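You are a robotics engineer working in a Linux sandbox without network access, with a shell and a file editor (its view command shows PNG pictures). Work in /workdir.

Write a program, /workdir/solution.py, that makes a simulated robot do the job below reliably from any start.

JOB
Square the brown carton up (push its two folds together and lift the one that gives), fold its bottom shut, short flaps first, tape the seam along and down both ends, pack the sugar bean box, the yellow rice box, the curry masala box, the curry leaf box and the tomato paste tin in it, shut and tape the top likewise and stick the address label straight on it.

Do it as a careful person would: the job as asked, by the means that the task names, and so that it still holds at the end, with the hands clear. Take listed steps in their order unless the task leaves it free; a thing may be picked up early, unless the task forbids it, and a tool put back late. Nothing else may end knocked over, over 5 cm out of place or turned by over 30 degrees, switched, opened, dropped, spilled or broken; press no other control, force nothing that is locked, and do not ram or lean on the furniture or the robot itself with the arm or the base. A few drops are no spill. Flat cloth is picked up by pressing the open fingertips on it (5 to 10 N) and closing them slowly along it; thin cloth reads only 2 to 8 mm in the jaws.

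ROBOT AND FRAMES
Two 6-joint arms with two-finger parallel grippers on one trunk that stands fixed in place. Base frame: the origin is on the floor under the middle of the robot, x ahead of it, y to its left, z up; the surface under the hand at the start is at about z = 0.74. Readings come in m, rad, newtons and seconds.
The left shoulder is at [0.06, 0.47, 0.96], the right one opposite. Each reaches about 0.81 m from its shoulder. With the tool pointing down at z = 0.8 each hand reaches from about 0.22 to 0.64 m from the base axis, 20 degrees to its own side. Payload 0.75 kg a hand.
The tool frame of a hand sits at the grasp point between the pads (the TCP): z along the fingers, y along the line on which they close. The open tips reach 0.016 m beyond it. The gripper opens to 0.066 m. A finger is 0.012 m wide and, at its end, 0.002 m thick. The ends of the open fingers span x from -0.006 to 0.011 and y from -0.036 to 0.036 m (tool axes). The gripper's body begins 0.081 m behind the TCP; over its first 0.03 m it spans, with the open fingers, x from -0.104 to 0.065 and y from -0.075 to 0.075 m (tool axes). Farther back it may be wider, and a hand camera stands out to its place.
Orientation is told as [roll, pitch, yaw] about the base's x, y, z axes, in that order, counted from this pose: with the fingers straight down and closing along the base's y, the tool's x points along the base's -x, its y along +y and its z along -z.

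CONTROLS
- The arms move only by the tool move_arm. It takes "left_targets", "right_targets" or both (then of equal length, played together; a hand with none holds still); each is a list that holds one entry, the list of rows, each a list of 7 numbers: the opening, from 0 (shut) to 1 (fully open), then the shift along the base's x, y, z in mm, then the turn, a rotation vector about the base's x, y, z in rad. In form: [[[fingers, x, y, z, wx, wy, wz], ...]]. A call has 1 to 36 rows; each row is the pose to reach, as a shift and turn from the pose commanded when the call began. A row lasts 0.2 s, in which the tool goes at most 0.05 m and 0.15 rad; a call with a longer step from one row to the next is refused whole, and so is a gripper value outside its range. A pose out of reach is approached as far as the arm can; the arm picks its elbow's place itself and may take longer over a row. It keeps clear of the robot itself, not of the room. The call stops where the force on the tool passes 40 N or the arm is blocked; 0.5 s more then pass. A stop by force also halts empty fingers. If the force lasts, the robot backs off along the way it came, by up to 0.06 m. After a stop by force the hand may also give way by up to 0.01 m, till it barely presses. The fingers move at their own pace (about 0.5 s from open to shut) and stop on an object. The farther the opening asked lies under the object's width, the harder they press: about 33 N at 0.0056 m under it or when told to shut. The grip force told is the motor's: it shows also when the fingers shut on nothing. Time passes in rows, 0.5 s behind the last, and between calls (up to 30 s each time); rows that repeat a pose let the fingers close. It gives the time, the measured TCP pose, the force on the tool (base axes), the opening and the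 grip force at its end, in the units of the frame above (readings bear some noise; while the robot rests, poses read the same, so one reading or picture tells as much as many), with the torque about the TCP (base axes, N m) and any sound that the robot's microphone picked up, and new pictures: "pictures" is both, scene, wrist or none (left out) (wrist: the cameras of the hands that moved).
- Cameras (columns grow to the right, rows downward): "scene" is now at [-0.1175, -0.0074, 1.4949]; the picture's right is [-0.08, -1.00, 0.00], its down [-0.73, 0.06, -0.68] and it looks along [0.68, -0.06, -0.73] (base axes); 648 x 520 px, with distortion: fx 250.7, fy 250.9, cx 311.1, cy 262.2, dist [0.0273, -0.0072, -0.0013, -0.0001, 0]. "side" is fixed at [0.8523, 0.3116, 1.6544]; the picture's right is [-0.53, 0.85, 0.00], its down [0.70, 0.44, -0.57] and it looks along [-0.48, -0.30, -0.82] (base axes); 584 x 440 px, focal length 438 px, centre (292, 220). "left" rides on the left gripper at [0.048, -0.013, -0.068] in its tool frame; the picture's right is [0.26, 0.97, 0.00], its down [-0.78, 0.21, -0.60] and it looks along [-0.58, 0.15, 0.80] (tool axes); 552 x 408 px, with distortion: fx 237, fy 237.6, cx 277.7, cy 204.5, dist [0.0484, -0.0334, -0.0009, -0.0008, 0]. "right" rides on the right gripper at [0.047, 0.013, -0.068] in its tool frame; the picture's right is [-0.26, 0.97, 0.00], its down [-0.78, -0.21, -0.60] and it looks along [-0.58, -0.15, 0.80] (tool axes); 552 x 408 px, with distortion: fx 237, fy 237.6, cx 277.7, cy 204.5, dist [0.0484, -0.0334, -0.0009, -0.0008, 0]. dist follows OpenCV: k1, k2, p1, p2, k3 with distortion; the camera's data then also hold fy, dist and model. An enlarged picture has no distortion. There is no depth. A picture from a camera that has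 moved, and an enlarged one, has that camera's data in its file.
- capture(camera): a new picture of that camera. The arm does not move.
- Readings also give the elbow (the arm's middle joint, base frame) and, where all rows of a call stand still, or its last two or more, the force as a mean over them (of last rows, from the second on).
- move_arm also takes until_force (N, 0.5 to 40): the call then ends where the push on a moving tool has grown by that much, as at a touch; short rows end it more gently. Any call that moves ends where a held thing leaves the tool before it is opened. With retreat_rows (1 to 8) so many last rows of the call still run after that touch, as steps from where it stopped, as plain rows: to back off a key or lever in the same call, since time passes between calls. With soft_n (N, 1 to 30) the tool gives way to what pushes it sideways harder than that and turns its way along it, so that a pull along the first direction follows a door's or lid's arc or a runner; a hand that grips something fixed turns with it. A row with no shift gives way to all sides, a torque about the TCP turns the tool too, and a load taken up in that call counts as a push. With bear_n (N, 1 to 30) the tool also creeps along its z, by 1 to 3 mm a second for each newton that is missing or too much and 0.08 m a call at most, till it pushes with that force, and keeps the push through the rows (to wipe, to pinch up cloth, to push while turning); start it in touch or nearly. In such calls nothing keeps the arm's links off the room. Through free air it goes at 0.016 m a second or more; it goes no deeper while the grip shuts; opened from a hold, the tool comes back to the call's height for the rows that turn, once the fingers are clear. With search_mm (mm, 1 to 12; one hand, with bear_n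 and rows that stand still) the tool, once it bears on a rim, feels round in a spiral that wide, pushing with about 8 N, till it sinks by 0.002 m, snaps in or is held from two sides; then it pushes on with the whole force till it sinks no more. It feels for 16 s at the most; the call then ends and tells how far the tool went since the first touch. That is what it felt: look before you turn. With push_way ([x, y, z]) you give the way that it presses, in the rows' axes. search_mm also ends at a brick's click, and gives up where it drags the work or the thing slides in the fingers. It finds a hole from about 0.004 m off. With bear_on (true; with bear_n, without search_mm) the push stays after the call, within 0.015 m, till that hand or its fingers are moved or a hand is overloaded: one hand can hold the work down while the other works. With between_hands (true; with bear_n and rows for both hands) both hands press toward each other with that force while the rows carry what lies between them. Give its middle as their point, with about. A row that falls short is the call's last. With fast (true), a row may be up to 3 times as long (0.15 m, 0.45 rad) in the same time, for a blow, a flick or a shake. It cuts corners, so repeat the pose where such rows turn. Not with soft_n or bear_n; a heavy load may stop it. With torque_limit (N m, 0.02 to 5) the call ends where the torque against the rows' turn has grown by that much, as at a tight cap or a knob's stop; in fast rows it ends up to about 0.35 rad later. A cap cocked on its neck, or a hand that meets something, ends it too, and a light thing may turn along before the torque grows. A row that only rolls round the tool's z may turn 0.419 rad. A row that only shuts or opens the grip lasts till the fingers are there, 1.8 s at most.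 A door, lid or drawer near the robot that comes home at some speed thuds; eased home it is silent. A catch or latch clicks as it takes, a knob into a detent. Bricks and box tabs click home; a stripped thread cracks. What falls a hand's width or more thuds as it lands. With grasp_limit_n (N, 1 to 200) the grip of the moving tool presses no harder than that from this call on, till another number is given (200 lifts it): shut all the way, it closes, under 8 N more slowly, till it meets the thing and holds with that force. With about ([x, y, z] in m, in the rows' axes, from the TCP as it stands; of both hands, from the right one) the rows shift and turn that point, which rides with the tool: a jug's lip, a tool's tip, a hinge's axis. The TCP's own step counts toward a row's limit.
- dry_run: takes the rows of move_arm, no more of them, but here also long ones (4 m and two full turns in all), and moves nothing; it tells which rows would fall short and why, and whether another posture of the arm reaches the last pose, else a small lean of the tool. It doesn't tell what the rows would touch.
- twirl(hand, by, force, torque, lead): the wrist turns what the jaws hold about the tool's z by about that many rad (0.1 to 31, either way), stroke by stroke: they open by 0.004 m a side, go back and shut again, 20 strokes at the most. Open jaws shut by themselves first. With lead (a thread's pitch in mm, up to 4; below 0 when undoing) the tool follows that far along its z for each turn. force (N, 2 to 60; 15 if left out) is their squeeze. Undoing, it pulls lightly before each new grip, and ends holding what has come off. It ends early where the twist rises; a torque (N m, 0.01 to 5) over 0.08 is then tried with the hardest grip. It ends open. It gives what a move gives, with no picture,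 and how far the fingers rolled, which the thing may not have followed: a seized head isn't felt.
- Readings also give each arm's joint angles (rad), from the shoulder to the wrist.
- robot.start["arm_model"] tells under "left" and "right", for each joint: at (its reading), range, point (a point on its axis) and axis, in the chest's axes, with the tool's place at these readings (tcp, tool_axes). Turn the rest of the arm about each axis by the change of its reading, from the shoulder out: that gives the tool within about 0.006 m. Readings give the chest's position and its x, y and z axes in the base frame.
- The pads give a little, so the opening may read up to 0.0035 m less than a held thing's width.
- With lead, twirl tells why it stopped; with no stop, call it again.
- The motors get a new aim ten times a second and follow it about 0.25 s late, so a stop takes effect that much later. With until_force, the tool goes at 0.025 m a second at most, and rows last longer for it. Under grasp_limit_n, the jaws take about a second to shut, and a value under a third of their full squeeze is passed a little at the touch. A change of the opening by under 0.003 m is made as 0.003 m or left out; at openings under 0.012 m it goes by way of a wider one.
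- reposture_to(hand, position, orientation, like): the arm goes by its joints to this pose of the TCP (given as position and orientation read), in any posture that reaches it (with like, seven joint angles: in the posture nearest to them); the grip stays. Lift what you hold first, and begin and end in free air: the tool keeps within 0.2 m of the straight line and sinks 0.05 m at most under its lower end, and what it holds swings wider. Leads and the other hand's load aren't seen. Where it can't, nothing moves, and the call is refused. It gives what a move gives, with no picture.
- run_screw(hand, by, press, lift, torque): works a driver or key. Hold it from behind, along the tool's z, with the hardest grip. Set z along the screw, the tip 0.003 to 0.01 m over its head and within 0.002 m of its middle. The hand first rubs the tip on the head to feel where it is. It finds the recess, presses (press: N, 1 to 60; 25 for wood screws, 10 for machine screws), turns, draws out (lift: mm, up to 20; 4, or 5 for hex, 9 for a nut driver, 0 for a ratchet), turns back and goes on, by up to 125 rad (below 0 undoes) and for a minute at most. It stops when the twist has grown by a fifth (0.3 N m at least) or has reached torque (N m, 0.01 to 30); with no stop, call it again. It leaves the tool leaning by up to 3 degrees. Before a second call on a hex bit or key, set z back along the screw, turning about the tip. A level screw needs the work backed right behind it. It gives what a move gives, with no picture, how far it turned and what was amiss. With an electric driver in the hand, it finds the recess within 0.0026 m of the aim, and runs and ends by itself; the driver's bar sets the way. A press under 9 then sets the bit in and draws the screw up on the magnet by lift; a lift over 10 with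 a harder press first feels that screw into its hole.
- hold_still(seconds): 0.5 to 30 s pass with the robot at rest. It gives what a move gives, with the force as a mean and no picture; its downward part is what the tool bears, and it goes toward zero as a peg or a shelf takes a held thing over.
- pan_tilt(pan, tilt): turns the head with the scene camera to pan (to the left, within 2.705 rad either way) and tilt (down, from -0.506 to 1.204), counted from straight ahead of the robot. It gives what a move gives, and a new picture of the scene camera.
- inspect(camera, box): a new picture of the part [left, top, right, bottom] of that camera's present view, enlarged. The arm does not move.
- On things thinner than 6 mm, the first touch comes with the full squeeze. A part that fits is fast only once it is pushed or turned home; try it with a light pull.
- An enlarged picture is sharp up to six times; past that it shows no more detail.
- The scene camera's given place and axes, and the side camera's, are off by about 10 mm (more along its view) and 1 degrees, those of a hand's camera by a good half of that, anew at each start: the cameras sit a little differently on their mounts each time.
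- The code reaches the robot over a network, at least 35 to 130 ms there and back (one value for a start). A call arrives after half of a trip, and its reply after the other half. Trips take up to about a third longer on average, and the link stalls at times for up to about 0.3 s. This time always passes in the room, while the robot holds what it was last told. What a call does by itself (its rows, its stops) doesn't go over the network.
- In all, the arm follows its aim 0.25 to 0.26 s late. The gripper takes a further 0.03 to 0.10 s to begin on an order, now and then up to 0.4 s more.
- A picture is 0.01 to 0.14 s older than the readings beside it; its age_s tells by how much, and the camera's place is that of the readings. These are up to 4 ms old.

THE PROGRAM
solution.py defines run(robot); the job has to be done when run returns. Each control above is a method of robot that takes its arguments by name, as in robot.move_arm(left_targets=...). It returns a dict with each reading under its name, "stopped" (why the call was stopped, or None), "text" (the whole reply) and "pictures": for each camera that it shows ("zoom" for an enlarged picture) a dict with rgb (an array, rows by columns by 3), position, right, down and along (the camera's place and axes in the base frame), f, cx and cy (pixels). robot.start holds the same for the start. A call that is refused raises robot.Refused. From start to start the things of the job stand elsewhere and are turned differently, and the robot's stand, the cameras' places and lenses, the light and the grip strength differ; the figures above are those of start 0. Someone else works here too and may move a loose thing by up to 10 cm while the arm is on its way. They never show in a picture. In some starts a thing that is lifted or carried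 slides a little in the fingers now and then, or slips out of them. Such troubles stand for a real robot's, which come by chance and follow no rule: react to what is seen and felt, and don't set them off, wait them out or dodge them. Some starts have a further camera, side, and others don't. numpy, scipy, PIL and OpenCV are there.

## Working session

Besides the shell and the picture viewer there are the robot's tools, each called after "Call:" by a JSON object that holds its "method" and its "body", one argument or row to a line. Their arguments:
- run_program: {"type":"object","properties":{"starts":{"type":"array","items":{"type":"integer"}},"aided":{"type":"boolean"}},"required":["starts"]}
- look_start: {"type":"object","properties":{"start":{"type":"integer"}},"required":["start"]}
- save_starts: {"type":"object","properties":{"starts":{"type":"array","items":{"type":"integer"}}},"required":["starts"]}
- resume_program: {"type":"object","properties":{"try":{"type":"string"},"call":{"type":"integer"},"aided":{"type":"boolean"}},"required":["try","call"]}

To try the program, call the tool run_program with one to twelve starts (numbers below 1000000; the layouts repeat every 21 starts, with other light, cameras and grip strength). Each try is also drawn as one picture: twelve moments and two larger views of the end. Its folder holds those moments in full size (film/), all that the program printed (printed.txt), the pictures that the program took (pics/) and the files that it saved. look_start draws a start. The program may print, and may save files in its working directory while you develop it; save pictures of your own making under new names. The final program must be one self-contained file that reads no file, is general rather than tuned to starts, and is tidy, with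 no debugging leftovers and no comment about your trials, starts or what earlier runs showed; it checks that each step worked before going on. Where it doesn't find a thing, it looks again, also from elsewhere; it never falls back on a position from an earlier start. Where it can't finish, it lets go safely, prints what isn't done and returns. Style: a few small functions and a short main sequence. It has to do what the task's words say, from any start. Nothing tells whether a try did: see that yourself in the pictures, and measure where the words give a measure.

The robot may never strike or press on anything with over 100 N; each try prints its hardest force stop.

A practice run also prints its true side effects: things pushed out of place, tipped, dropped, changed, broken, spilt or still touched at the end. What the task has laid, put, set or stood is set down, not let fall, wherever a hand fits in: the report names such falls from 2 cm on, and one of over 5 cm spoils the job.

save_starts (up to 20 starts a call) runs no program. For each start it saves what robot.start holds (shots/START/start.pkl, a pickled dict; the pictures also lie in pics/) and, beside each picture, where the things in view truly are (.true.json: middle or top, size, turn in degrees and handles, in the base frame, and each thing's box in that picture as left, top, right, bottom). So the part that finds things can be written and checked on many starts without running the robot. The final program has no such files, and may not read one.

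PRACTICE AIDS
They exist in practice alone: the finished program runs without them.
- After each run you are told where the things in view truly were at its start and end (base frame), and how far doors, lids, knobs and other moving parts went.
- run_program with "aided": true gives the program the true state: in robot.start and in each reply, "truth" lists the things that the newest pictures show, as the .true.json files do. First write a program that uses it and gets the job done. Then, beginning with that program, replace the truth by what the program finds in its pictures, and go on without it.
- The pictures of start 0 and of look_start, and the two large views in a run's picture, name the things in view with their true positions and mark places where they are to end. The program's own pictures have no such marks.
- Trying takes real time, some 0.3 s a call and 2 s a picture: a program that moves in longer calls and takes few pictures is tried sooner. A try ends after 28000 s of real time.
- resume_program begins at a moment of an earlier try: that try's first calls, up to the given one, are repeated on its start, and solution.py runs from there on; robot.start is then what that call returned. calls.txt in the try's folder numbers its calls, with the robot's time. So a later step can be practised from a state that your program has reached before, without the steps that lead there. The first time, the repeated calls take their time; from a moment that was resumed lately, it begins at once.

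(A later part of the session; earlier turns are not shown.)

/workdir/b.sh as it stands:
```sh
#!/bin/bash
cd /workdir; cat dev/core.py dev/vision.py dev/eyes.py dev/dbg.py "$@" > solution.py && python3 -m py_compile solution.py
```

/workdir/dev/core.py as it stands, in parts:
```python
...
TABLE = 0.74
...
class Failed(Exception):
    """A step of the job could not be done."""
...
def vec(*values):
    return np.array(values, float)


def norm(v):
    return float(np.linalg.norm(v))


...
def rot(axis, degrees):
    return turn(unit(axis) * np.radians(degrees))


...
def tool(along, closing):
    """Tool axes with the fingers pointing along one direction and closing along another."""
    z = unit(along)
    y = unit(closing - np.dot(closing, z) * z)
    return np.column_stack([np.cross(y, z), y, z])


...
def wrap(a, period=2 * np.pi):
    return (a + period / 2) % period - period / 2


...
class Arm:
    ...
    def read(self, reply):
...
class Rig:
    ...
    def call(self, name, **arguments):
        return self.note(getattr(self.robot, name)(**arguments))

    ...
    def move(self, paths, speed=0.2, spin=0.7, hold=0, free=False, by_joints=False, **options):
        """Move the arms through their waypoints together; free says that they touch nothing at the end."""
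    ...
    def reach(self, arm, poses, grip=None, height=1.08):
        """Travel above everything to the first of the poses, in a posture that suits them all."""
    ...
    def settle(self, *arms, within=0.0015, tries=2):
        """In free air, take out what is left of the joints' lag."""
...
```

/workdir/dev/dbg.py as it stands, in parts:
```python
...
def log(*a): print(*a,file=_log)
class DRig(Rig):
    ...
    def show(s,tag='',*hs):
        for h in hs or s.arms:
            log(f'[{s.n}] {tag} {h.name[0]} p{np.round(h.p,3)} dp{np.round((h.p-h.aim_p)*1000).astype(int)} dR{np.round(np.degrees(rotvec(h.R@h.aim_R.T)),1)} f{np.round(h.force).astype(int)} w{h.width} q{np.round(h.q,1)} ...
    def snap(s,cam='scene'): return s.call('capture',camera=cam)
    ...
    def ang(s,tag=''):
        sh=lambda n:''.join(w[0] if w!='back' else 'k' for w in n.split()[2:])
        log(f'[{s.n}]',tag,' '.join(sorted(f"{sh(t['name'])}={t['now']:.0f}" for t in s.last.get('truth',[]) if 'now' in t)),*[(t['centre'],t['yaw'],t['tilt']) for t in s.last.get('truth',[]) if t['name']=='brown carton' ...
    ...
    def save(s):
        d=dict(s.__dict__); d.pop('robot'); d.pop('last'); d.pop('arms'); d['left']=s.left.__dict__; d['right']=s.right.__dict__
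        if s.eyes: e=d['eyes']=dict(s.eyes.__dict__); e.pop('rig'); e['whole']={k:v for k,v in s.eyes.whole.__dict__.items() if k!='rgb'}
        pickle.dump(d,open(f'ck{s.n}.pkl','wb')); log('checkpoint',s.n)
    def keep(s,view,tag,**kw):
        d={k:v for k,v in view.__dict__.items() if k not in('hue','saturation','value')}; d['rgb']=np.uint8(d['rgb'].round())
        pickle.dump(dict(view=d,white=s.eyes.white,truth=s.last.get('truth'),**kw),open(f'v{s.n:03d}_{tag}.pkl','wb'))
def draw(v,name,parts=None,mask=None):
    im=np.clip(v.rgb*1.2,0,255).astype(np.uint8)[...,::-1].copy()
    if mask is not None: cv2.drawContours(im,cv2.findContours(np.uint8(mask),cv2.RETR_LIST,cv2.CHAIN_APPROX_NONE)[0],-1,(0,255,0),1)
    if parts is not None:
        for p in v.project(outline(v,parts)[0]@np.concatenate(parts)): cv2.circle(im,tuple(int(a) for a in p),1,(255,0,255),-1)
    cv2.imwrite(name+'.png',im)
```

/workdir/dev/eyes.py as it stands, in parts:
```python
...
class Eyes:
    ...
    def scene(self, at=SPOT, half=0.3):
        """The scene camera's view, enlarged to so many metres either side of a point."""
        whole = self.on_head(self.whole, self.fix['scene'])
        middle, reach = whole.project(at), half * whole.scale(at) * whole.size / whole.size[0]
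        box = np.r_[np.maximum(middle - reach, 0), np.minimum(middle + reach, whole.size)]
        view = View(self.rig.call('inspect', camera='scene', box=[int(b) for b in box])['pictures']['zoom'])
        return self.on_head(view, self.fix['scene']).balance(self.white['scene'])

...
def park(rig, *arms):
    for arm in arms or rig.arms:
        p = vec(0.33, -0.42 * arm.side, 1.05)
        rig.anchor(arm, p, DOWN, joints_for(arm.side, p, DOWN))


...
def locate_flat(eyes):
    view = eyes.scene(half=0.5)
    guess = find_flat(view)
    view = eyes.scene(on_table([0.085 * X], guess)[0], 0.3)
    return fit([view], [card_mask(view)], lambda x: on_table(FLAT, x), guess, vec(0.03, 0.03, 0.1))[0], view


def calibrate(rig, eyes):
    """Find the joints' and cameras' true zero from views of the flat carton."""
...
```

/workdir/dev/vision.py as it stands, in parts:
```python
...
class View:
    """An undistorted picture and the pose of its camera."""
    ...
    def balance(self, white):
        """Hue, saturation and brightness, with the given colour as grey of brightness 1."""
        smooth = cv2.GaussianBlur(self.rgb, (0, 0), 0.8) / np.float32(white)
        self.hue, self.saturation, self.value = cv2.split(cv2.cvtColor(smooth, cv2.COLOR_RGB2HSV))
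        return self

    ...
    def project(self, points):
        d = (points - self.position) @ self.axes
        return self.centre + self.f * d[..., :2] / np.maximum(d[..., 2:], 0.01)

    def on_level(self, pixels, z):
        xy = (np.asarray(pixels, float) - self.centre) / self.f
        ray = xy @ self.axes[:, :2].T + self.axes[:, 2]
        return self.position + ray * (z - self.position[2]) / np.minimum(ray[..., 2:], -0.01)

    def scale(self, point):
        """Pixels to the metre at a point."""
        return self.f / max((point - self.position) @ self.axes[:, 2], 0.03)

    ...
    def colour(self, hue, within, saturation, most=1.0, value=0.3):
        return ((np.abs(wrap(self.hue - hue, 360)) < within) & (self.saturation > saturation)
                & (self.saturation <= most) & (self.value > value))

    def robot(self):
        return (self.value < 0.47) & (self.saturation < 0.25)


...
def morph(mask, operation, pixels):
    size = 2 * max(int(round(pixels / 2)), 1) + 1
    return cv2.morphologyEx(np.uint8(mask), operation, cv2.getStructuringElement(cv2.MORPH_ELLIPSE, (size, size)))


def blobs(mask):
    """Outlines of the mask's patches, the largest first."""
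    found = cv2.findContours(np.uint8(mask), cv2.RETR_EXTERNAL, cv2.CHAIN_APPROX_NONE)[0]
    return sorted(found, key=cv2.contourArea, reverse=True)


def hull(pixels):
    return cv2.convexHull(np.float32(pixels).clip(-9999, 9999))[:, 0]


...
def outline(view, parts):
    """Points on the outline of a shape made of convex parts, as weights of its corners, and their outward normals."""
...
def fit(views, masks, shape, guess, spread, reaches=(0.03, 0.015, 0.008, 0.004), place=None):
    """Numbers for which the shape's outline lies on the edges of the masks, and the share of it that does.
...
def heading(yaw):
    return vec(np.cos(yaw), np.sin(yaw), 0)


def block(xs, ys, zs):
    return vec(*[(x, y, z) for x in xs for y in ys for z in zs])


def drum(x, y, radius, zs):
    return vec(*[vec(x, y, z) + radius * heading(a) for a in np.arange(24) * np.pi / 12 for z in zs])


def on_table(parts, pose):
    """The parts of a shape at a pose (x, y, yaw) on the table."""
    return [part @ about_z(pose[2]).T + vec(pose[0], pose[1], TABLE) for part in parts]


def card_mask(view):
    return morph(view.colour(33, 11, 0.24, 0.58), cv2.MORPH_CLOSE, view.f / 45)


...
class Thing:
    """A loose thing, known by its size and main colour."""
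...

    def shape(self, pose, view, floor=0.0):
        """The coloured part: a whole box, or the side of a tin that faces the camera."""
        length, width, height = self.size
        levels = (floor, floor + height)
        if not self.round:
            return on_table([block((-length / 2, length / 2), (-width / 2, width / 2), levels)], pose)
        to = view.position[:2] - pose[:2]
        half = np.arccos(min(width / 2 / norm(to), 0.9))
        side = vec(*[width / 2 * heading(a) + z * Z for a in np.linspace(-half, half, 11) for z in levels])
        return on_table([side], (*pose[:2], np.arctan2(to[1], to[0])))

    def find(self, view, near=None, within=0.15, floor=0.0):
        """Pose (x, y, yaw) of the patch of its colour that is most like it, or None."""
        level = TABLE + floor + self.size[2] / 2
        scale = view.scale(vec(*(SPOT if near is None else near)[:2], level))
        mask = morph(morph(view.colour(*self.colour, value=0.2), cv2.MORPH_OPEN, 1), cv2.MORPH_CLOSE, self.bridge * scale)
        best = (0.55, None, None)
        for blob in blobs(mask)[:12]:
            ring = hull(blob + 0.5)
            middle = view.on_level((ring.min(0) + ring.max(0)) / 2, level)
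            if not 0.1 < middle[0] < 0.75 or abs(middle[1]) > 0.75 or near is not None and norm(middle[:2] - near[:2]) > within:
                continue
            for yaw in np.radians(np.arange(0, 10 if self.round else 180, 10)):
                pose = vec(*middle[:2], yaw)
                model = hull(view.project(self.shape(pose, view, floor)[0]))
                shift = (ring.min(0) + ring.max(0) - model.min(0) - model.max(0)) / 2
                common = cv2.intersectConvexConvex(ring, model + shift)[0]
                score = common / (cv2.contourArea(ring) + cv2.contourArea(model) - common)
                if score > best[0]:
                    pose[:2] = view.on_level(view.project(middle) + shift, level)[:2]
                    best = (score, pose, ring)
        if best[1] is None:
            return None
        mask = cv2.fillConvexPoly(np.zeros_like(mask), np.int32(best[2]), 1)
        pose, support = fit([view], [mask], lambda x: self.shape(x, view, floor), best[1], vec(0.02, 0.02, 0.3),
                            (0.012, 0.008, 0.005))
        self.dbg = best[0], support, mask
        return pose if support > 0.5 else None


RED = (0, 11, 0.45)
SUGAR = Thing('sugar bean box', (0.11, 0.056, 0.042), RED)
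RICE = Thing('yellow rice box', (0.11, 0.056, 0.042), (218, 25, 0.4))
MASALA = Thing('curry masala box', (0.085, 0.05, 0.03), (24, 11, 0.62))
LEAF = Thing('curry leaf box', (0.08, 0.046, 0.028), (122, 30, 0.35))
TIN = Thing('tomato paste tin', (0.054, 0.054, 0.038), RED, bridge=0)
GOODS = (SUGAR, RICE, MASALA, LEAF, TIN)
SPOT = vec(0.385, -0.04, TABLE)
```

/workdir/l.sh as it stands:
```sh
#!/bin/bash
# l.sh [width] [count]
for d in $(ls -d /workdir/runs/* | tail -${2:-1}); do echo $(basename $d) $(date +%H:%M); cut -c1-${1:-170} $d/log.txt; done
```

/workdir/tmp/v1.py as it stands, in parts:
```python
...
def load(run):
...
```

```bash
cd /workdir && ./l.sh 220 3
```

```text
047_start0 01:58
calibration 0.7667651739031598 24 [ 0.3562 -0.0263 -1.3998] 
 [-12.2181   0.2107   2.9681   3.9368   6.432   -2.6727] [ -2.1284  11.1577 -11.433  -19.221   -1.2231 -30.6152   1.7141  -0.063    2.783    1.1338  -3.4863   1.1739] [ 16.6273   1.7216  -1.8828 -14.6952 -50.0603 -68.938
checkpoint 56
flat [ 6.2132  3.7068 13.4914]
sugar bean box [3.2 4.2 0.3] [3.2 4.1 0.2] [0.99 0.99]
yellow rice box [ 1.2  3.2 -0.3] [ 1.9  3.2 -0.6] [0.92 0.96]
curry masala box [ 2.4  4.2 -1.7] [ 5.   5.3 -0.5] [0.9  0.99]
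curry leaf box none
tomato paste tin none
047_start3 01:58
calibration 0.6450603486812696 24 [ 0.3082  0.0574 -1.4799] 
 [  5.9179   1.0187   0.437  -11.8849  -3.6227  -1.0087] [-19.5185   6.1053  -2.5721  57.6267   2.9572 -52.5923   6.5152  -3.2187  -2.5747   1.7988   6.564    2.282 ] [  4.5435   5.3004   2.9037 -24.9781  -6.0349  63.019
checkpoint 56
flat [-0.8929 -2.723   3.7677]
sugar bean box [-1.9 -2.8  0.1] [-1.9 -2.2 -0. ] [0.92 0.7 ]
yellow rice box [-1.9 -1.5  0.1] [-1.8 -1.4 -0.2] [0.91 0.99]
curry masala box [-0.9 -2.4 -1.3] [-0.2 -1.7 -0.2] [0.93 1.04]
curry leaf box [-5.7 -3.2  2.9] [-2.1 -1.7  0.5] [0.93 0.97]
tomato paste tin none
047_start7 01:58
calibration 0.7462039045553145 24 [ 0.3622  0.0251 -1.7512] 
 [ 10.9667   4.4555  -5.186    0.6226 -25.8708  -0.2362] [-9.692   4.782   1.0989 24.1634 -3.2939 39.6869  4.0522  1.4484 -4.2186  2.1697 15.2925 -1.8983] [-13.6306  -2.331    8.8448  34.8811 -15.1073 -17.7541   0.305   
checkpoint 56
flat [ 1.1507  0.1622 -5.4776]
sugar bean box [-0.1  0.6  1.9] [0.  0.4 1.1] [0.92 0.76]
yellow rice box [ 1.   0.5 -1.8] [ 0.8 -0.1 -0.8] [0.95 0.98]
curry masala box [22.4  2.7 -1.3] [-0.4  0.  -0.6] [0.96 0.99]
curry leaf box none
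tomato paste tin none
```

```bash
cd /workdir && cat > tmp/o.py <<'E'
import copy,pickle,time,sys,glob,os
exec(open('dev/core.py').read()); exec(open('dev/vision.py').read())
np.set_printoptions(precision=3,suppress=True,linewidth=200)
def getv(f,cam='scene'):
    d=pickle.load(open(f,'rb')); v=View.__new__(View); v.__dict__.update(d['view']); v.rgb=np.float32(v.rgb); v.balance(d['white'][cam]); return v,d
def overlay(v,mask=None,parts=None):
    im=np.clip(v.rgb*1.2,0,255).astype(np.uint8)[...,::-1].copy()
    if mask is not None: cv2.drawContours(im,cv2.findContours(np.uint8(mask),cv2.RETR_LIST,cv2.CHAIN_APPROX_NONE)[0],-1,(0,255,0),1)
    if parts is not None:
        for p in v.project(outline(v,parts)[0]@np.concatenate(parts)): cv2.circle(im,tuple(int(a) for a in p),1,(255,0,255),-1)
    return im
def sheet(ims,cols,W=480,name='tmp/m.png'):
    H=int(W*.76); ims=[cv2.resize(i,(W,H),interpolation=cv2.INTER_AREA) for i in ims]
    while len(ims)%cols: ims.append(ims[0]*0)
    cv2.imwrite(name,np.vstack([np.hstack(ims[i:i+cols]) for i in range(0,len(ims),cols)]))
E
cat > tmp/v6.py <<'E'
exec(open('tmp/o.py').read()); ims=[]
for f in sorted(glob.glob('runs/047*/v*all.pkl')):
    v,d=getv(f)
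    for t in (LEAF,TIN):
        c=vec(*d['T'][t.name]['centre']); x,y=v.project(c).astype(int); s=np.s_[y-9:y+9,x-9:x+9]; k=v.saturation[s]>.3
        print(t.name,[np.percentile(a,[10,50,90]).round(2) for a in (wrap(v.hue[s][k],360),v.saturation[s][k],v.value[s][k])])
    v,d=getv(glob.glob(f[:f.rindex('/')]+'/v*gun.pkl')[0]); ims.append(overlay(v,v.colour(*RED,value=.2))); print(d['T'],TIN.find(v),getattr(TIN,'dbg',[0,0])[:2])
for f in sorted(glob.glob('runs/047*/v*label.pkl')): ims.append(overlay(getv(f)[0]))
sheet(ims,3,480)
E
python3 tmp/v6.py
```

```text
curry leaf box [array([ 95.08, 103.94, 113.8 ]), array([0.37, 0.51, 0.58]), array([0.78, 0.9 , 1.01])]
tomato paste tin [array([ 6.43,  7.62, 11.75]), array([0.37, 0.59, 0.68]), array([0.47, 0.57, 0.67])]
{'name': 'red tape gun', 'centre': [0.436, -0.388, 0.769], 'size': [0.307, 0.125, 0.058], 'yaw': 19.0, 'tilt': 0, 'foot_top_z': [0.74, 0.798], 'handles': [[0.354, -0.435, 0.769]]} None (0.6815952643976037, np.float64(0.35074626865671643))
curry leaf box [array([ 95.41, 108.76, 117.52]), array([0.33, 0.43, 0.54]), array([0.6 , 0.87, 1.15])]
tomato paste tin [array([5.98, 7.27, 8.15]), array([0.37, 0.6 , 0.7 ]), array([0.64, 0.68, 0.75])]
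{'name': 'red tape gun', 'centre': [0.494, -0.325, 0.769], 'size': [0.307, 0.125, 0.058], 'yaw': 12.0, 'tilt': 0, 'foot_top_z': [0.74, 0.798], 'handles': [[0.407, -0.362, 0.769]]} None (0.6702596089201347, np.float64(0.3235294117647059))
curry leaf box [array([ 94.19, 103.28, 114.17]), array([0.32, 0.47, 0.58]), array([0.65, 0.78, 1.09])]
tomato paste tin [array([3.05, 4.83, 6.87]), array([0.34, 0.55, 0.64]), array([0.66, 0.68, 0.79])]
{'name': 'red tape gun', 'centre': [0.495, -0.341, 0.769], 'size': [0.307, 0.125, 0.058], 'yaw': 13.0, 'tilt': 0, 'foot_top_z': [0.74, 0.798], 'handles': [[0.408, -0.379, 0.769]]} None (0.6924184503134478, np.float64(0.31343283582089554))
```

View /workdir/tmp/m.png

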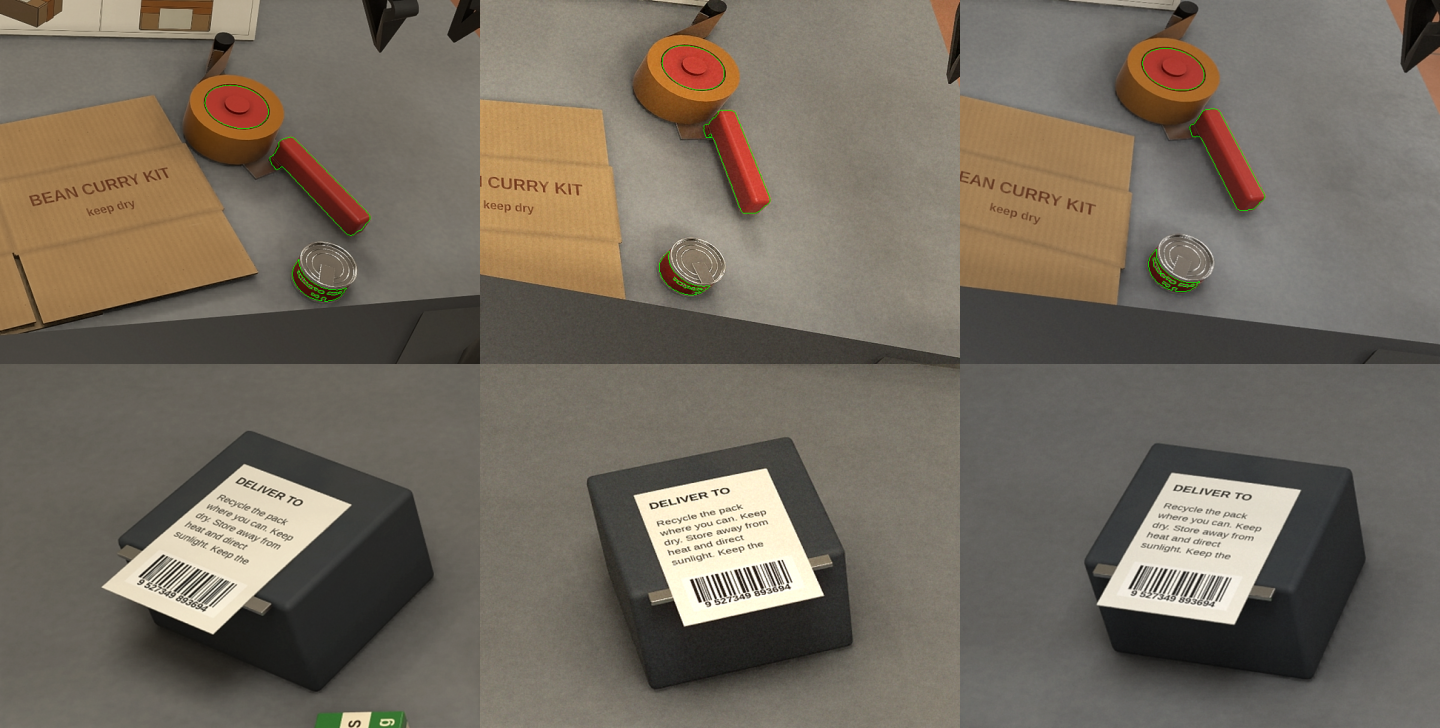

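```bash
cd /workdir && python3 - <<'E'
s=open('dev/vision.py').read()
s=s.replace("mask = morph(morph(view.colour(*self.colour, value=0.2), cv2.MORPH_OPEN, 1), cv2.MORPH_CLOSE, self.bridge * scale)","mask = morph(morph(view.colour(*self.colour, value=0.2), cv2.MORPH_CLOSE, self.bridge * scale), cv2.MORPH_OPEN, 0.004 * scale)")
s=s.replace("RED, bridge=0)","RED, bridge=0.009)").replace("(122, 30, 0.35)","(112, 32, 0.3)").replace("RED = (0, 11, 0.45)","RED = (2, 11, 0.45)")
s+='''

HANDLE = Thing('tape gun', (0.132, 0.022, 0.03), RED, bridge=0)
GUN_LEVEL = 0.029
GUN_RED = [block((-0.066, 0.066), (-0.011, 0.011), (-0.015, 0.015)), drum(0.124, 0.027, 0.039, (0.024,))]


def find_gun(view):
    """Pose of the lying tape gun, from its handle and the hub of its roll, or None."""
    handle = HANDLE.find(view, floor=GUN_LEVEL - 0.015)
    if handle is None:
        return None
    parts = [part + GUN_LEVEL * Z for part in GUN_RED]
    fits = [fit([view], [view.colour(*RED)], lambda x: on_table(parts, x), handle + vec(0, 0, about), vec(0.02, 0.02, 0.2),
                (0.02, 0.01, 0.005, 0.004)) for about in (0, np.pi)]
    pose, support = max(fits, key=lambda f: f[1])
    return pose if support > 0.5 else None
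'''
open('dev/vision.py','w').write(s)
E
cat > tmp/v6.py <<'E'
exec(open('tmp/o.py').read()); ims=[]
e=lambda x,tr:None if x is None else np.r_[(x[:2]-tr['centre'][:2])*1000,wrap(np.degrees(x[2])-tr['yaw'],180)].round(1)
for f in sorted(glob.glob('runs/047*/v*all.pkl')):
    v,d=getv(f); print([(e(t.find(v),d['T'][t.name]),np.round(t.dbg[:2],2)) for t in GOODS],find_gun(v))
    v,d=getv(glob.glob(f[:f.rindex('/')]+'/v*gun.pkl')[0]); x=TIN.find(v); ims.append(overlay(v,TIN.dbg[2],TIN.shape(x,v) if x is not None else None)); print(x,TIN.dbg[:2])
    x=find_gun(v); t=d['T']; H=vec(*t['handles'][0])+.005*heading(np.radians(t['yaw'])); print(x,(x[:2]-H[:2])*1000,np.degrees(x[2])-t['yaw'],HANDLE.dbg[:2])
    sh=lambda k:on_table([block((-k[3],k[3]),(-k[4],k[4]),(.029-k[5],.029+k[5])),drum(k[6],k[7],k[8],(.029+k[9],))],k)
    k,s=fit([v],[v.colour(*RED)],sh,np.r_[x,.066,.011,.015,.124,.027,.039,.024],np.r_[.01,.01,.1,[.003]*7],(.01,.005,.003)); print(k[3:]*1000,s,(k[:2]-H[:2])*1000,np.degrees(k[2])-t['yaw'])
E
python3 tmp/v6.py
```

```text
[(array([3.2, 4.2, 0.3]), array([0.97, 0.97])), (array([ 1.2,  3.2, -0.3]), array([0.91, 0.76])), (array([ 2.6,  4.3, -1.5]), array([0.88, 0.86])), (None, array([0.83, 0.44])), (None, array([0.73, 0.35]))] [ 0.367 -0.426  0.331]
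None (0.6742129389067272, np.float64(0.34328358208955223))
[ 0.367 -0.426  0.33 ] [8.472 7.056] -0.11747532911577352 (0.8988717203485584, np.float64(0.7608695652173914))
[ 64.317   9.28   14.628 124.388  26.994  37.346  24.167] 0.9553571428571429 [7.727 4.746] 0.21229524757029594
[(array([-1.9, -2.8,  0.1]), array([0.88, 0.65])), (array([-1.9, -1.5,  0.1]), array([0.91, 0.87])), (array([-0.5, -2.2, -1.8]), array([0.89, 0.64])), (array([-3.3, -2.4,  0.8]), array([0.89, 0.63])), (None, array([0.68, 0.31]))] [ 0.41  -0.359  0.202]
None (0.6666254087875008, np.float64(0.3088235294117647))
[ 0.411 -0.359  0.202] [-1.341  1.68 ] -0.43295750834573177 (0.8555523860915626, np.float64(0.7380952380952381))
[ 64.089   9.391  14.892 124.211  26.463  37.25   24.435] 0.97 [-2.347 -0.22 ] 0.03612024246624124
[(array([-0.1,  0.6,  1.9]), array([0.9 , 0.69])), (None, array([0.91, 0.87])), (array([-2.1, -0.1, -0.8]), array([0.82, 0.51])), (array([-2.5, -1. ,  3.1]), array([0.88, 0.73])), (None, array([0.72, 0.32]))] [ 0.414 -0.373  0.217]
None (0.6891492145008942, np.float64(0.31343283582089554))
[ 0.414 -0.373  0.216] [1.089 4.564] -0.6467851890616831 (0.8506728595546089, np.float64(0.7))
[ 64.129   9.108  14.539 124.2    26.802  37.181  24.199] 0.9504132231404959 [0.073 2.209] -0.20962617542933693
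```

```bash
cd /workdir && sed -i 's/^GUN_RED = .*/GUN_RED = [block((-0.064, 0.064), (-0.0093, 0.0093), (-0.0147, 0.0147)), drum(0.124, 0.027, 0.0372, (0.024,))]/; s/(0.132, 0.022, 0.03), RED/(0.128, 0.019, 0.03), RED/' dev/vision.py && cat > tmp/v7.py <<'E'
exec(open('tmp/o.py').read()); ims=[]
def crop(im,v,c,h):
    r=int(h*v.scale(c)); return cv2.getRectSubPix(im,(int(2.6*r),2*r),tuple(v.project(c)))
for f in sorted(glob.glob('runs/047*/v*all.pkl'))[::2]:
    v,d=getv(f)
    for t in (RICE,LEAF):
        tr=d['T'][t.name]; x=np.r_[tr['centre'][:2],np.radians(tr['yaw'])]; ims.append(crop(overlay(v,v.colour(*t.colour,value=.2)),v,vec(*tr['centre']),.08))
    tr=d['T'][TIN.name]; x=np.r_[tr['centre'][:2],0]
    v,d=getv(glob.glob(f[:f.rindex('/')]+'/v*gun.pkl')[0]); TIN.find(v); im=overlay(v,TIN.dbg[2],TIN.shape(x,v)); im[v.robot()]=(255,0,0); ims.append(crop(im,v,vec(*tr['centre']),.05))
sheet(ims,3,400)
E
python3 tmp/v7.py
```

```text
(no output)
```

View /workdir/tmp/m.png

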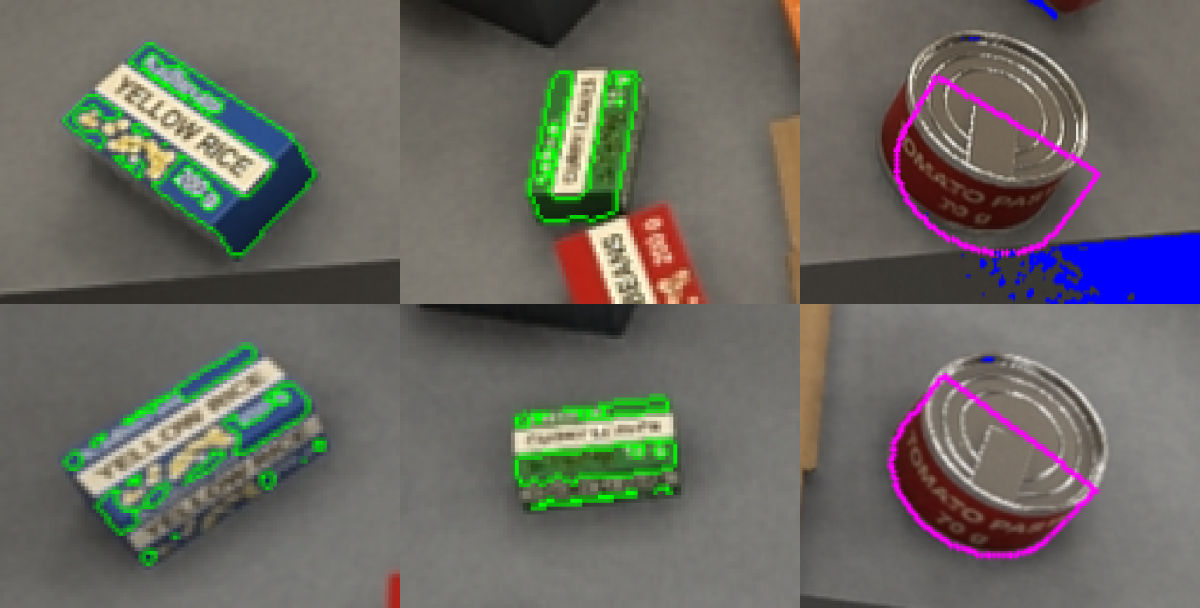

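```bash
cd /workdir && python3 - <<'E'
s=open('dev/vision.py').read()
a=s.index("    def shape(self, pose, view, floor=0.0):"); b=s.index("RED = (2")
s=s[:a]+'''    def shape(self, pose, view, floor=0.0):
        """The coloured part: a whole box, or the side of a tin that faces the camera."""
        length, width, height = self.size
        if not self.round:
            return on_table([block((-length / 2, length / 2), (-width / 2, width / 2), (floor, floor + height))], pose)
        to = view.position[:2] - pose[:2]
        angles = np.linspace(-0.95, 0.95, 9) * np.arccos(min(width / 2 / norm(to), 0.9))
        return on_table([vec(*[0.49 * width * heading(a) + (floor + z) * Z for a in pair for z in (0.003, height - 0.003)])
                         for pair in zip(angles, angles[1:])], (*pose[:2], np.arctan2(to[1], to[0])))

    def find(self, view, near=None, within=0.15, floor=0.0):
        """Pose (x, y, yaw) of the patch of its colour that is most like it, or None."""
        level = TABLE + floor + self.size[2] / 2
        scale = view.scale(vec(*(SPOT if near is None else near)[:2], level))
        mask = morph(view.colour(*self.colour, value=0.2), cv2.MORPH_CLOSE, self.bridge * scale)
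        best = (0.6, None, None)
        for blob in blobs(morph(mask, cv2.MORPH_OPEN, 0.002 * scale))[:12]:
            ring = hull(blob + 0.5)
            middle = view.on_level((ring.min(0) + ring.max(0)) / 2, level)
            if not 0.1 < middle[0] < 0.7 or norm(middle[:2] - (SPOT if near is None else near)[:2]) > (0.7 if near is None else within):
                continue
            for yaw in np.radians(np.arange(0, 10 if self.round else 180, 10)):
                pose = vec(*middle[:2], yaw)
                model = hull(view.project(np.concatenate(self.shape(pose, view, floor))))
                shift = (ring.min(0) + ring.max(0) - model.min(0) - model.max(0)) / 2
                common = cv2.intersectConvexConvex(ring, model + shift)[0]
                score = common / (cv2.contourArea(ring) + cv2.contourArea(model) - common)
                if score > best[0]:
                    pose[:2] = view.on_level(view.project(middle) + shift, level)[:2]
                    best = (score, pose, ring)
        if best[1] is None:
            return None
        if not self.round:
            mask = cv2.fillConvexPoly(np.zeros_like(mask), np.int32(best[2]), 1)
        pose, support = fit([view], [mask], lambda x: self.shape(x, view, floor), best[1], vec(0.02, 0.02, 0.3),
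                            (0.012, 0.008, 0.005))
        self.dbg = best[0], support, mask
        return pose if support > 0.4 else None


'''+s[b:]
s=s.replace("(218, 25, 0.4)","(220, 28, 0.2)").replace("(112, 32, 0.3)","(110, 38, 0.22)").replace("(2, 11, 0.45)","(2, 11, 0.4)").replace("bridge=0.009","bridge=0.012")
open('dev/vision.py','w').write(s)
E
cat > tmp/v6.py <<'E'
exec(open('tmp/o.py').read()); ims=[]
e=lambda x,tr:None if x is None else np.r_[(x[:2]-tr['centre'][:2])*1000,wrap(np.degrees(x[2])-tr['yaw'],180)].round(0).tolist()
for f in sorted(glob.glob('runs/047*/v*all.pkl')):
    v,d=getv(f); print([(e(t.find(v),d['T'][t.name]),np.round(getattr(t,'dbg',[0,0])[:2],2).tolist()) for t in GOODS],find_gun(v)); T=d['T']
    v,d=getv(glob.glob(f[:f.rindex('/')]+'/v*gun.pkl')[0]); x=TIN.find(v); print(e(x,T[TIN.name]),TIN.dbg[:2])
E
python3 tmp/v6.py; grep -n "def run" -B30 dev/e1[0-9].py | grep -c .; python3 - <<'E'
import json,glob,numpy as np
for s in range(20):
    T={t['name']:t for f in sorted(glob.glob(f'/workdir/shots/{s}/pics/*.true.json')) for t in json.load(open(f))['things']}
    i=T['brown carton inside']; a=np.radians(i['yaw']); C=np.array(i['top'][:2])+.045*np.array([-np.sin(a),np.cos(a)])
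    print(s,C.round(2),int(i['yaw']),*[f"{n.split()[1][:3]}({T[n]['centre'][0]:.2f},{T[n]['centre'][1]:.2f})" for n in ('sugar bean box','yellow rice box','curry masala box','curry leaf box','tomato paste tin','address label') if n in T],int(T['address label']['yaw']))
E
```

```text
[([3.0, 4.0, 0.0], [0.97, 0.98]), ([1.0, 3.0, -0.0], [0.92, 0.92]), ([3.0, 4.0, -1.0], [0.88, 0.86]), ([2.0, 6.0, 3.0], [0.87, 0.62]), (None, [0.63, 0.22])] [ 0.367 -0.428  0.334]
[6.0, 4.0, -63.0] (0.7292999515763295, np.float64(0.86875))
[([-2.0, -3.0, 0.0], [0.91, 0.68]), ([-2.0, -1.0, -0.0], [0.91, 1.0]), ([-1.0, -2.0, -2.0], [0.89, 0.64]), ([-2.0, -2.0, 0.0], [0.93, 0.73]), (None, [0.63, 0.2])] [ 0.41  -0.361  0.206]
[-3.0, -0.0, 68.0] (0.721083320168848, np.float64(0.8782051282051282))
[([-0.0, 1.0, 2.0], [0.9, 0.7]), ([1.0, 0.0, -1.0], [0.95, 0.78]), ([-2.0, -0.0, -1.0], [0.82, 0.51]), ([-2.0, -1.0, 2.0], [0.92, 0.8]), (None, [0.66, 0.2])] [ 0.413 -0.376  0.222]
[-1.0, 2.0, -66.0] (0.7049607667120323, np.float64(0.8614457831325302))
24
0 [ 0.35 -0.03] -81 bea(0.33,0.16) ric(0.28,0.33) mas(0.52,0.07) lea(0.45,0.20) pas(0.25,-0.40) lab(0.58,0.27) -123
1 [0.43 0.12] -90 bea(0.34,0.32) ric(0.43,0.46) mas(0.52,0.30) lea(0.60,0.20) pas(0.32,-0.23) lab(0.64,0.35) -90
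2 [ 0.36 -0.01] -81 bea(0.29,0.22) ric(0.46,0.32) mas(0.50,0.19) lea(0.29,0.38) pas(0.29,-0.35) lab(0.64,0.08) -104
3 [0.31 0.06] -85 bea(0.28,0.25) ric(0.28,0.37) mas(0.40,0.41) lea(0.45,0.26) pas(0.26,-0.30) lab(0.61,0.32) -59
4 [ 0.34 -0.02] -70 bea(0.27,0.28) ric(0.38,0.42) mas(0.59,0.07) lea(0.43,0.28) pas(0.27,-0.34) lab(0.56,0.31) -76
5 [0.45 0.09] -81 bea(0.43,0.27) ric(0.27,0.24) mas(0.32,0.41) lea(0.44,0.43) pas(0.24,-0.34) lab(0.68,0.17) -126
6 [ 0.37 -0.05] -84 bea(0.46,0.33) ric(0.30,0.21) mas(0.44,0.18) lea(0.28,0.30) pas(0.26,-0.39) lab(0.65,0.07) -51
7 [0.36 0.03] -100 bea(0.28,0.28) ric(0.40,0.45) mas(0.58,0.08) lea(0.47,0.27) pas(0.27,-0.31) lab(0.59,0.34) -94
8 [0.39 0.07] -80 bea(0.27,0.27) ric(0.32,0.43) mas(0.47,0.28) lea(0.50,0.39) pas(0.27,-0.28) lab(0.59,0.30) -90
9 [0.5  0.02] -96 bea(0.40,0.21) ric(0.31,0.38) mas(0.44,0.35) lea(0.58,0.32) pas(0.31,-0.28) lab(0.69,0.21) -108
10 [0.34 0.03] -99 bea(0.26,0.24) ric(0.41,0.36) mas(0.55,0.12) lea(0.42,0.26) pas(0.27,-0.37) lab(0.55,0.31) -83
11 [0.38 0.08] -90 bea(0.26,0.30) ric(0.34,0.42) mas(0.46,0.36) lea(0.56,0.13) pas(0.27,-0.28) lab(0.59,0.30) -90
12 [0.38 0.03] -75 bea(0.33,0.24) ric(0.54,0.29) mas(0.58,0.14) lea(0.41,0.38) pas(0.32,-0.33) lab(0.65,0.27) -79
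13 [ 0.38 -0.04] -91 bea(0.49,0.28) ric(0.34,0.19) mas(0.58,0.12) lea(0.60,-0.09) pas(0.29,-0.43) lab(0.70,0.20) -67
14 [0.43 0.11] -92 bea(0.35,0.32) ric(0.36,0.45) mas(0.63,0.12) lea(0.46,0.39) pas(0.26,-0.26) lab(0.56,0.41) -73
15 [ 0.5  -0.04] -83 bea(0.37,0.17) ric(0.38,0.26) mas(0.53,0.14) lea(0.51,0.33) pas(0.35,-0.36) lab(0.70,0.15) -80
16 [0.43 0.07] -91 bea(0.37,0.28) ric(0.28,0.45) mas(0.66,0.18) lea(0.51,0.32) pas(0.23,-0.13) lab(0.62,0.32) -78
17 [0.34 0.07] -91 bea(0.30,0.34) ric(0.27,0.48) mas(0.38,0.48) lea(0.43,0.36) pas(0.23,-0.25) lab(0.61,0.32) -69
18 [0.44 0.07] -79 bea(0.27,0.26) ric(0.43,0.41) mas(0.43,0.28) lea(0.32,0.38) pas(0.25,-0.31) lab(0.67,0.17) -82
19 [0.43 0.09] -94 bea(0.33,0.27) ric(0.36,0.43) mas(0.66,0.20) lea(0.55,0.34) pas(0.31,-0.32) lab(0.65,0.34) -92
```

```bash
cd /workdir && grep -l "135" dev/e*.py; cat dev/e10.py; cat runs/010_start11/log.txt | cut -c1-170; cat runs/015_start11/log.txt | cut -c1-150 | head -30
```

```text
dev/e2.py
dev/e8.py
def run(robot):
    g=DRig(robot,'013_start11/ck39'); L,R=g.arms
    C,u,n=flat_truth(g); RR=R.aim_R
    look=lambda tag:(g.zoom('scene',C+u*.02+Z*.08,.3),g.ang(tag),g.show(tag,R))
    p0=R.aim_p.copy()
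    g.go(R,p0-Z*.05+u*.03,speed=.05); look('a')
    g.go(R,p0-Z*.09+u*.05,speed=.05); look('b')
    g.go(R,p0-Z*.125+u*.05,speed=.05); look('c'); g.save()
    g.call('hold_still',seconds=3)
    g.go(R,p0-Z*.05+u*.03,speed=.05); look('up')
    g.go(R,p0+Z*.08+u*.03,speed=.05); look('rel')
    for k in range(3): g.call('hold_still',seconds=5*(k+1)**1.5); look('later')
    g.save()
[4] down l p[0.374 0.219 0.749] dp[-2  0  2] dR[-0.   0.3 -0.4] f[-10  10  14] w0.0 q[ 0.5  0.5  2.1  1.   0.5 -0.4]
[4] down r p[ 0.375 -0.237  0.758] dp[-1 -1  4] dR[0.1 0.3 0.3] f[-10 -11  18] w0.0 q[ 0.4  0.5  2.1  0.9  0.5 -0.4]
checkpoint 5
[20] push 0.0015 0.008 11 l p[0.379 0.203 0.75 ] dp[ 3 12 -5] dR[0.8 0.  0.5] f[-5 16  6] w0.0 q[ 0.5  0.5  2.   0.9  0.5 -0.3]
[20] push 0.0015 0.008 11 r p[ 0.377 -0.219  0.765] dp[  1 -11  -6] dR[-0.9  0.6 -0.9] f[  0 -13  -3] w0.0 q[ 0.5  0.5  2.1  0.9  0.5 -0.3]
[21]  ftf=0.0 kw=178.0 lbf=0.0 ltf=0.0 lw=2.0 rbf=-0.0 rtf=-0.0 ([0.379, 0.081, 0.742], -90.0, 0)
[23]  text: ['taken']
[23] [ -0.2 -13.4  -4.5] 0.0139 ftf=0.0 kw=178.0 lbf=0.0 ltf=0.0 lw=2.0 rbf=-0.0 rtf=-0.0 ([0.379, 0.081, 0.744], -90.0, 1)
[25]  text: ['taken']
[25] [ -0.3 -15.2  -2.3] 0.0207 ftf=0.0 kw=173.3 lbf=0.0 ltf=0.0 lw=6.7 rbf=-0.0 rtf=-0.0 ([0.38, 0.081, 0.742], -90.0, 0)
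[27]  text: ['taken']
[27] [  0.9 -13.3  -3.8] 0.0279 ftf=0.0 kw=170.9 lbf=0.0 ltf=0.0 lw=9.1 rbf=-0.0 rtf=-0.0 ([0.38, 0.081, 0.742], -90.0, 0)
checkpoint 27
[41] a fbf=0.2 kbf=0.0 ktf=0.0 kw=45.0 lbf=0.0 lw=135.0 rbf=-0.0 rtf=-0.0 rw=135.0 ([0.384, 0.027, 0.742], -87.0, 0)
[41] a r p[0.379 0.017 0.886] dp[ 0 16 37] dR[ 4.3 -1.9 -0.3] f[ 3 10 15] w0.0 q[0.9 0.6 1.4 0.4 0.8 0.6]
[42]  STOP stopped in row 5 (right hand): the force on the tool passed its limit at 47 N (the readings are from after the stop); the commande
[43] b fbf=0.2 kbf=0.0 ktf=0.0 kw=45.3 lbf=0.0 lw=134.7 rbf=-0.0 rtf=-0.0 rw=134.7 ([0.384, 0.027, 0.742], -87.0, 0)
[43] b r p[0.379 0.015 0.886] dp[0 0 0] dR[0. 0. 0.] f[-4 -4  0] w0.0 q[0.9 0.6 1.4 0.5 0.7 0.6]
[44]  STOP stopped in row 7 (right hand): the force on the tool passed its limit at 53 N (the readings are from after the stop); the commande
[45] c fbf=0.2 kbf=0.0 ktf=0.0 kw=45.2 lbf=0.0 lw=134.8 rbf=-0.0 rtf=-0.0 rw=134.8 ([0.388, 0.031, 0.742], -88.0, 0)
[45] c r p[0.385 0.018 0.886] dp[0 0 0] dR[0. 0. 0.] f[-3 -2  1] w0.0 q[0.9 0.6 1.5 0.6 0.6 0.4]
checkpoint 45
[48] up fbf=0.2 kbf=0.0 ktf=0.0 kw=45.0 lbf=0.0 lw=135.0 rbf=-0.0 rtf=-0.0 rw=135.0 ([0.388, 0.032, 0.742], -88.0, 0)
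[48] up r p[0.385 0.017 0.885] dp[ 6 16 35] dR[ 3.8 -1.5 -0.9] f[ 5  8 26] w0.0 q[0.9 0.6 1.5 0.8 0.5 0.3]
[50] rel kbf=0.0 ktf=0.0 kw=86.9 lbf=0.0 ltf=0.0 lw=93.1 rbf=-0.0 rtf=-0.0 rw=93.1 ([0.386, 0.017, 0.742], -87.0, 0)
[50] rel r p[ 0.379 -0.     0.974] dp[-1 -1 -5] dR[-0.5  0.4  0.2] f[ 0  0 -3] w0.0 q[0.9 0.4 1.4 0.5 0.8 0.6]
[52] later kbf=0.0 ktf=0.0 kw=87.6 lbf=0.0 ltf=0.0 lw=92.5 rbf=-0.0 rtf=-0.0 rw=92.5 ([0.386, 0.017, 0.742], -87.0, 0)
[52] later r p[0.379 0.    0.977] dp[ 0 -1 -2] dR[-0.3  0.1  0.2] f[ 1  2 -2] w0.0 q[0.9 0.4 1.4 0.5 0.8 0.6]
[54] later kbf=0.0 ktf=0.0 kw=87.6 lbf=0.0 ltf=0.0 lw=92.5 rbf=-0.0 rtf=-0.0 rw=92.5 ([0.386, 0.017, 0.742], -87.0, 0)
[54] later r p[0.38  0.    0.981] dp[ 0 -1  2] dR[ 0.1 -0.2  0.1] f[ 1  1 -2] w0.0 q[0.9 0.4 1.4 0.5 0.8 0.6]
[56] later kbf=0.0 ktf=0.0 kw=87.6 lbf=0.0 ltf=0.0 lw=92.5 rbf=-0.0 rtf=-0.0 rw=92.5 ([0.386, 0.017, 0.742], -87.0, 0)
[56] later r p[0.38  0.    0.986] dp[ 0 -1  6] dR[ 0.3 -0.5  0.1] f[1 1 0] w0.0 q[0.9 0.4 1.4 0.5 0.8 0.6]
checkpoint 56
```

```bash
cd /workdir && cp dev/job.py dev/job_old.py && cat >> dev/vision.py <<'E'


LENGTH, WIDTH, WALL, FLAP = 0.24, 0.17, 0.10, 0.085
BOTTOM_UP, UPRIGHT = 0.186, 0.104


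def tube(x):
    """The lying carton, at a pose of its front wall and an angle of its end walls."""
    base = block((-0.122, 0.122), (-0.1355, 0.1355), (0,))
    return on_table([np.r_[base, base + WIDTH * vec(np.cos(x[3]), 0, np.sin(x[3])) + 0.004 * Z]], x)


def carton(x, rim):
    """The standing carton, at a pose and with the angles of its near, left, far and right flaps."""
    parts = [block((-0.122, 0.122), (-0.087, 0.087), (0, rim))]
    for out, angle in zip((X, -Y, -X, Y), x[3:]):
        half, span, z = (0.12, 0.083, rim - 0.004) if out[0] else (0.085, 0.1185, rim)
        along, normal = Z * np.cos(angle) - out * np.sin(angle), out * np.cos(angle) + Z * np.sin(angle)
        parts.append(half * out + z * Z + block((0, FLAP), (-span, span), (-0.0018, 0.0018)) @ [along, np.cross(Z, out), normal])
    return on_table(parts, x)
E
cat >> dev/eyes.py <<'E'


def locate(eyes, shape, guess, spread):
    """Fit a shape of the carton to the scene camera's view."""
    view = eyes.scene(np.concatenate(shape(guess)).mean(0), 0.3)
    x, support = fit([view], [card_mask(view)], shape, guess, spread, (0.06, 0.03, 0.015, 0.008, 0.004))
    draw(view, f'fit{eyes.rig.n:03d}', shape(x)); eyes.rig.keep(view, 'box', x=x); log('locate', x[:2].round(4), np.degrees(x[2:]).round(1), round(support, 2)); eyes.rig.ang()
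    return x, support
E
cat > dev/job.py <<'E'


# ---------------------------------------------------------------- the carton

def camera_up(along, closing, up=Z):
    """Of the two tool postures for these directions, the one with the hand's camera on the given side."""
    return min((tool(along, s * closing) for s in (1, -1)), key=lambda R: R[:, 0] @ up)


def by_tip(tip, R):
    return tip - 0.016 * R[:, 2], R


def lag(arm, way):
    """How far the arm is held back in a direction; it presses with about 1.3 N for each millimetre."""
    return (arm.aim_p - arm.p) @ way


def push_folds(rig, eyes, height):
    """Set the shut fingertips against both folds of the flat carton and push; gives its middle and its long way."""
    for _ in range(4):
        pose = locate_flat(eyes)[0]
        centre, u = vec(*pose[:2], TABLE), heading(pose[2])
        R = {rig.left: tool(rot(np.cross(u, Z), 15) @ -Z, -u), rig.right: tool(rot(np.cross(Z, u), TILT) @ -Z, -u)}
        beside = {rig.left: centre - 0.132 * u, rig.right: centre + 0.3 * u}
        for a in rig.arms:
            rig.reach(a, [by_tip(beside[a] + z * Z, R[a]) for z in (0.06, 0)], 0, height=0.95)
        if norm((locate_flat(eyes)[0] - pose) * [1, 1, 0.2]) < 0.005:
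            break
        park(rig)
    rig.move({a: [by_tip(beside[a] + 0.012 * Z, R[a]), by_tip(beside[a] - 0.006 * Z, R[a])] for a in rig.arms}, speed=0.04)
    rig.show('down')
    level = {rig.left: rig.left.p[2] + 0.0015, rig.right: rig.right.p[2] + height}
    rig.move({a: [(vec(*a.aim_p[:2], level[a]),)] for a in rig.arms}, speed=0.04)
    rig.settle(*rig.arms, within=0.001)
    for _ in range(7):
        missing = 0.012 - np.mean([lag(a, -a.side * u) for a in rig.arms])
        if missing < 0.001:
            break
        rig.move({a: [(a.aim_p - a.side * u * min(missing + 0.001, 0.007) + (level[a] - a.p[2]) * Z,)] for a in rig.arms}, speed=0.03)
    rig.show('push')
    return pose


def square_up(rig, eyes):
    """Push the folds together, lift the right one and bend the walls past square, so that they spring back to it."""
    left, right = rig.arms
    for height in (0.008, 0.0095, 0.0065, 0.005):
        pose = push_folds(rig, eyes, height)
        u = heading(pose[2])
        start = {a: a.p + 0.016 * a.R[:, 2] for a in rig.arms}

        def pushing(degrees):
            wall = u * np.cos(np.radians(degrees)) + Z * np.sin(np.radians(degrees))
            slide = np.interp(degrees, (30, 85), (0, 0.05)) * u
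            push = np.interp(degrees, (2, 15, 30, 50), (0.012, 0.008, 0.005, 0)) * u
            radius = np.interp(degrees, (22, 50, 70, 85, 135), (0.17, 0.166, 0.166, 0.16, 0.162))
            stop = np.interp(degrees, (25, 85), (0, 0.035)) * wall + np.interp(degrees, (2, 40), (0.012, 0.003)) * u
            lean = rot(np.cross(u, Z), np.interp(degrees, (35, 85), (15, 40)))
            return {left: by_tip(start[left] + slide + stop + 0.003 * Z, tool(lean @ -Z, -u)),
                    right: by_tip(start[right] + slide - push + radius * wall - WIDTH * u - 0.004 * Z, right.aim_R)}

        def bend(arms, *angles, speed=0.06):
            rig.move({a: [pushing(d)[a] for d in angles] for a in arms}, speed=speed, spin=0.4)

        bend(rig.arms, 6, 10, 15, 22, 30, speed=0.03)
        rig.show('30')
        x, _ = locate(eyes, tube, np.r_[pose, np.radians(22)], vec(0.01, 0.02, 0.1, 0.4))
        if x[3] > np.radians(17):
            break
        rig.move({a: [(a.aim_p + 0.02 * a.side * u + 0.06 * Z,)] for a in rig.arms}, speed=0.05)
        park(rig)
    else:
        raise Failed('the carton did not open')
    bend(rig.arms, *np.linspace(38, 87, 7))
    rig.show('87'); rig.snap(); rig.ang()
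    rig.shift(left, 0.08 * Z - 0.09 * u)
    park(rig, left)
    bend([right], *np.linspace(94, 135, 6))
    rig.show('135', right); rig.snap(); rig.ang()
    rig.call('hold_still', seconds=12)
    bend([right], *np.linspace(128, 100, 4))
    rig.shift(right, 0.06 * Z + 0.03 * u, speed=0.08)
    park(rig, right)
    return locate(eyes, tube, np.r_[pose[:2] + 0.05 * u[:2], pose[2], np.pi / 2], vec(0.03, 0.04, 0.15, 0.3))[0]
TILT=20
E
cat > dev/f2.py <<'E'
def run(robot):
    g=DRig(robot); eyes=g.eyes; park(g); calibrate(g,eyes); g.save()
    g.k['tube']=square_up(g,eyes); g.save()
E
sed -i "s/log('calibration', support, len(shots), x\[:3\], .*/log('calibration', round(support, 2), len(shots), x[:3])/" dev/eyes.py
./b.sh dev/job.py dev/f2.py
```

```text
(no output)
```

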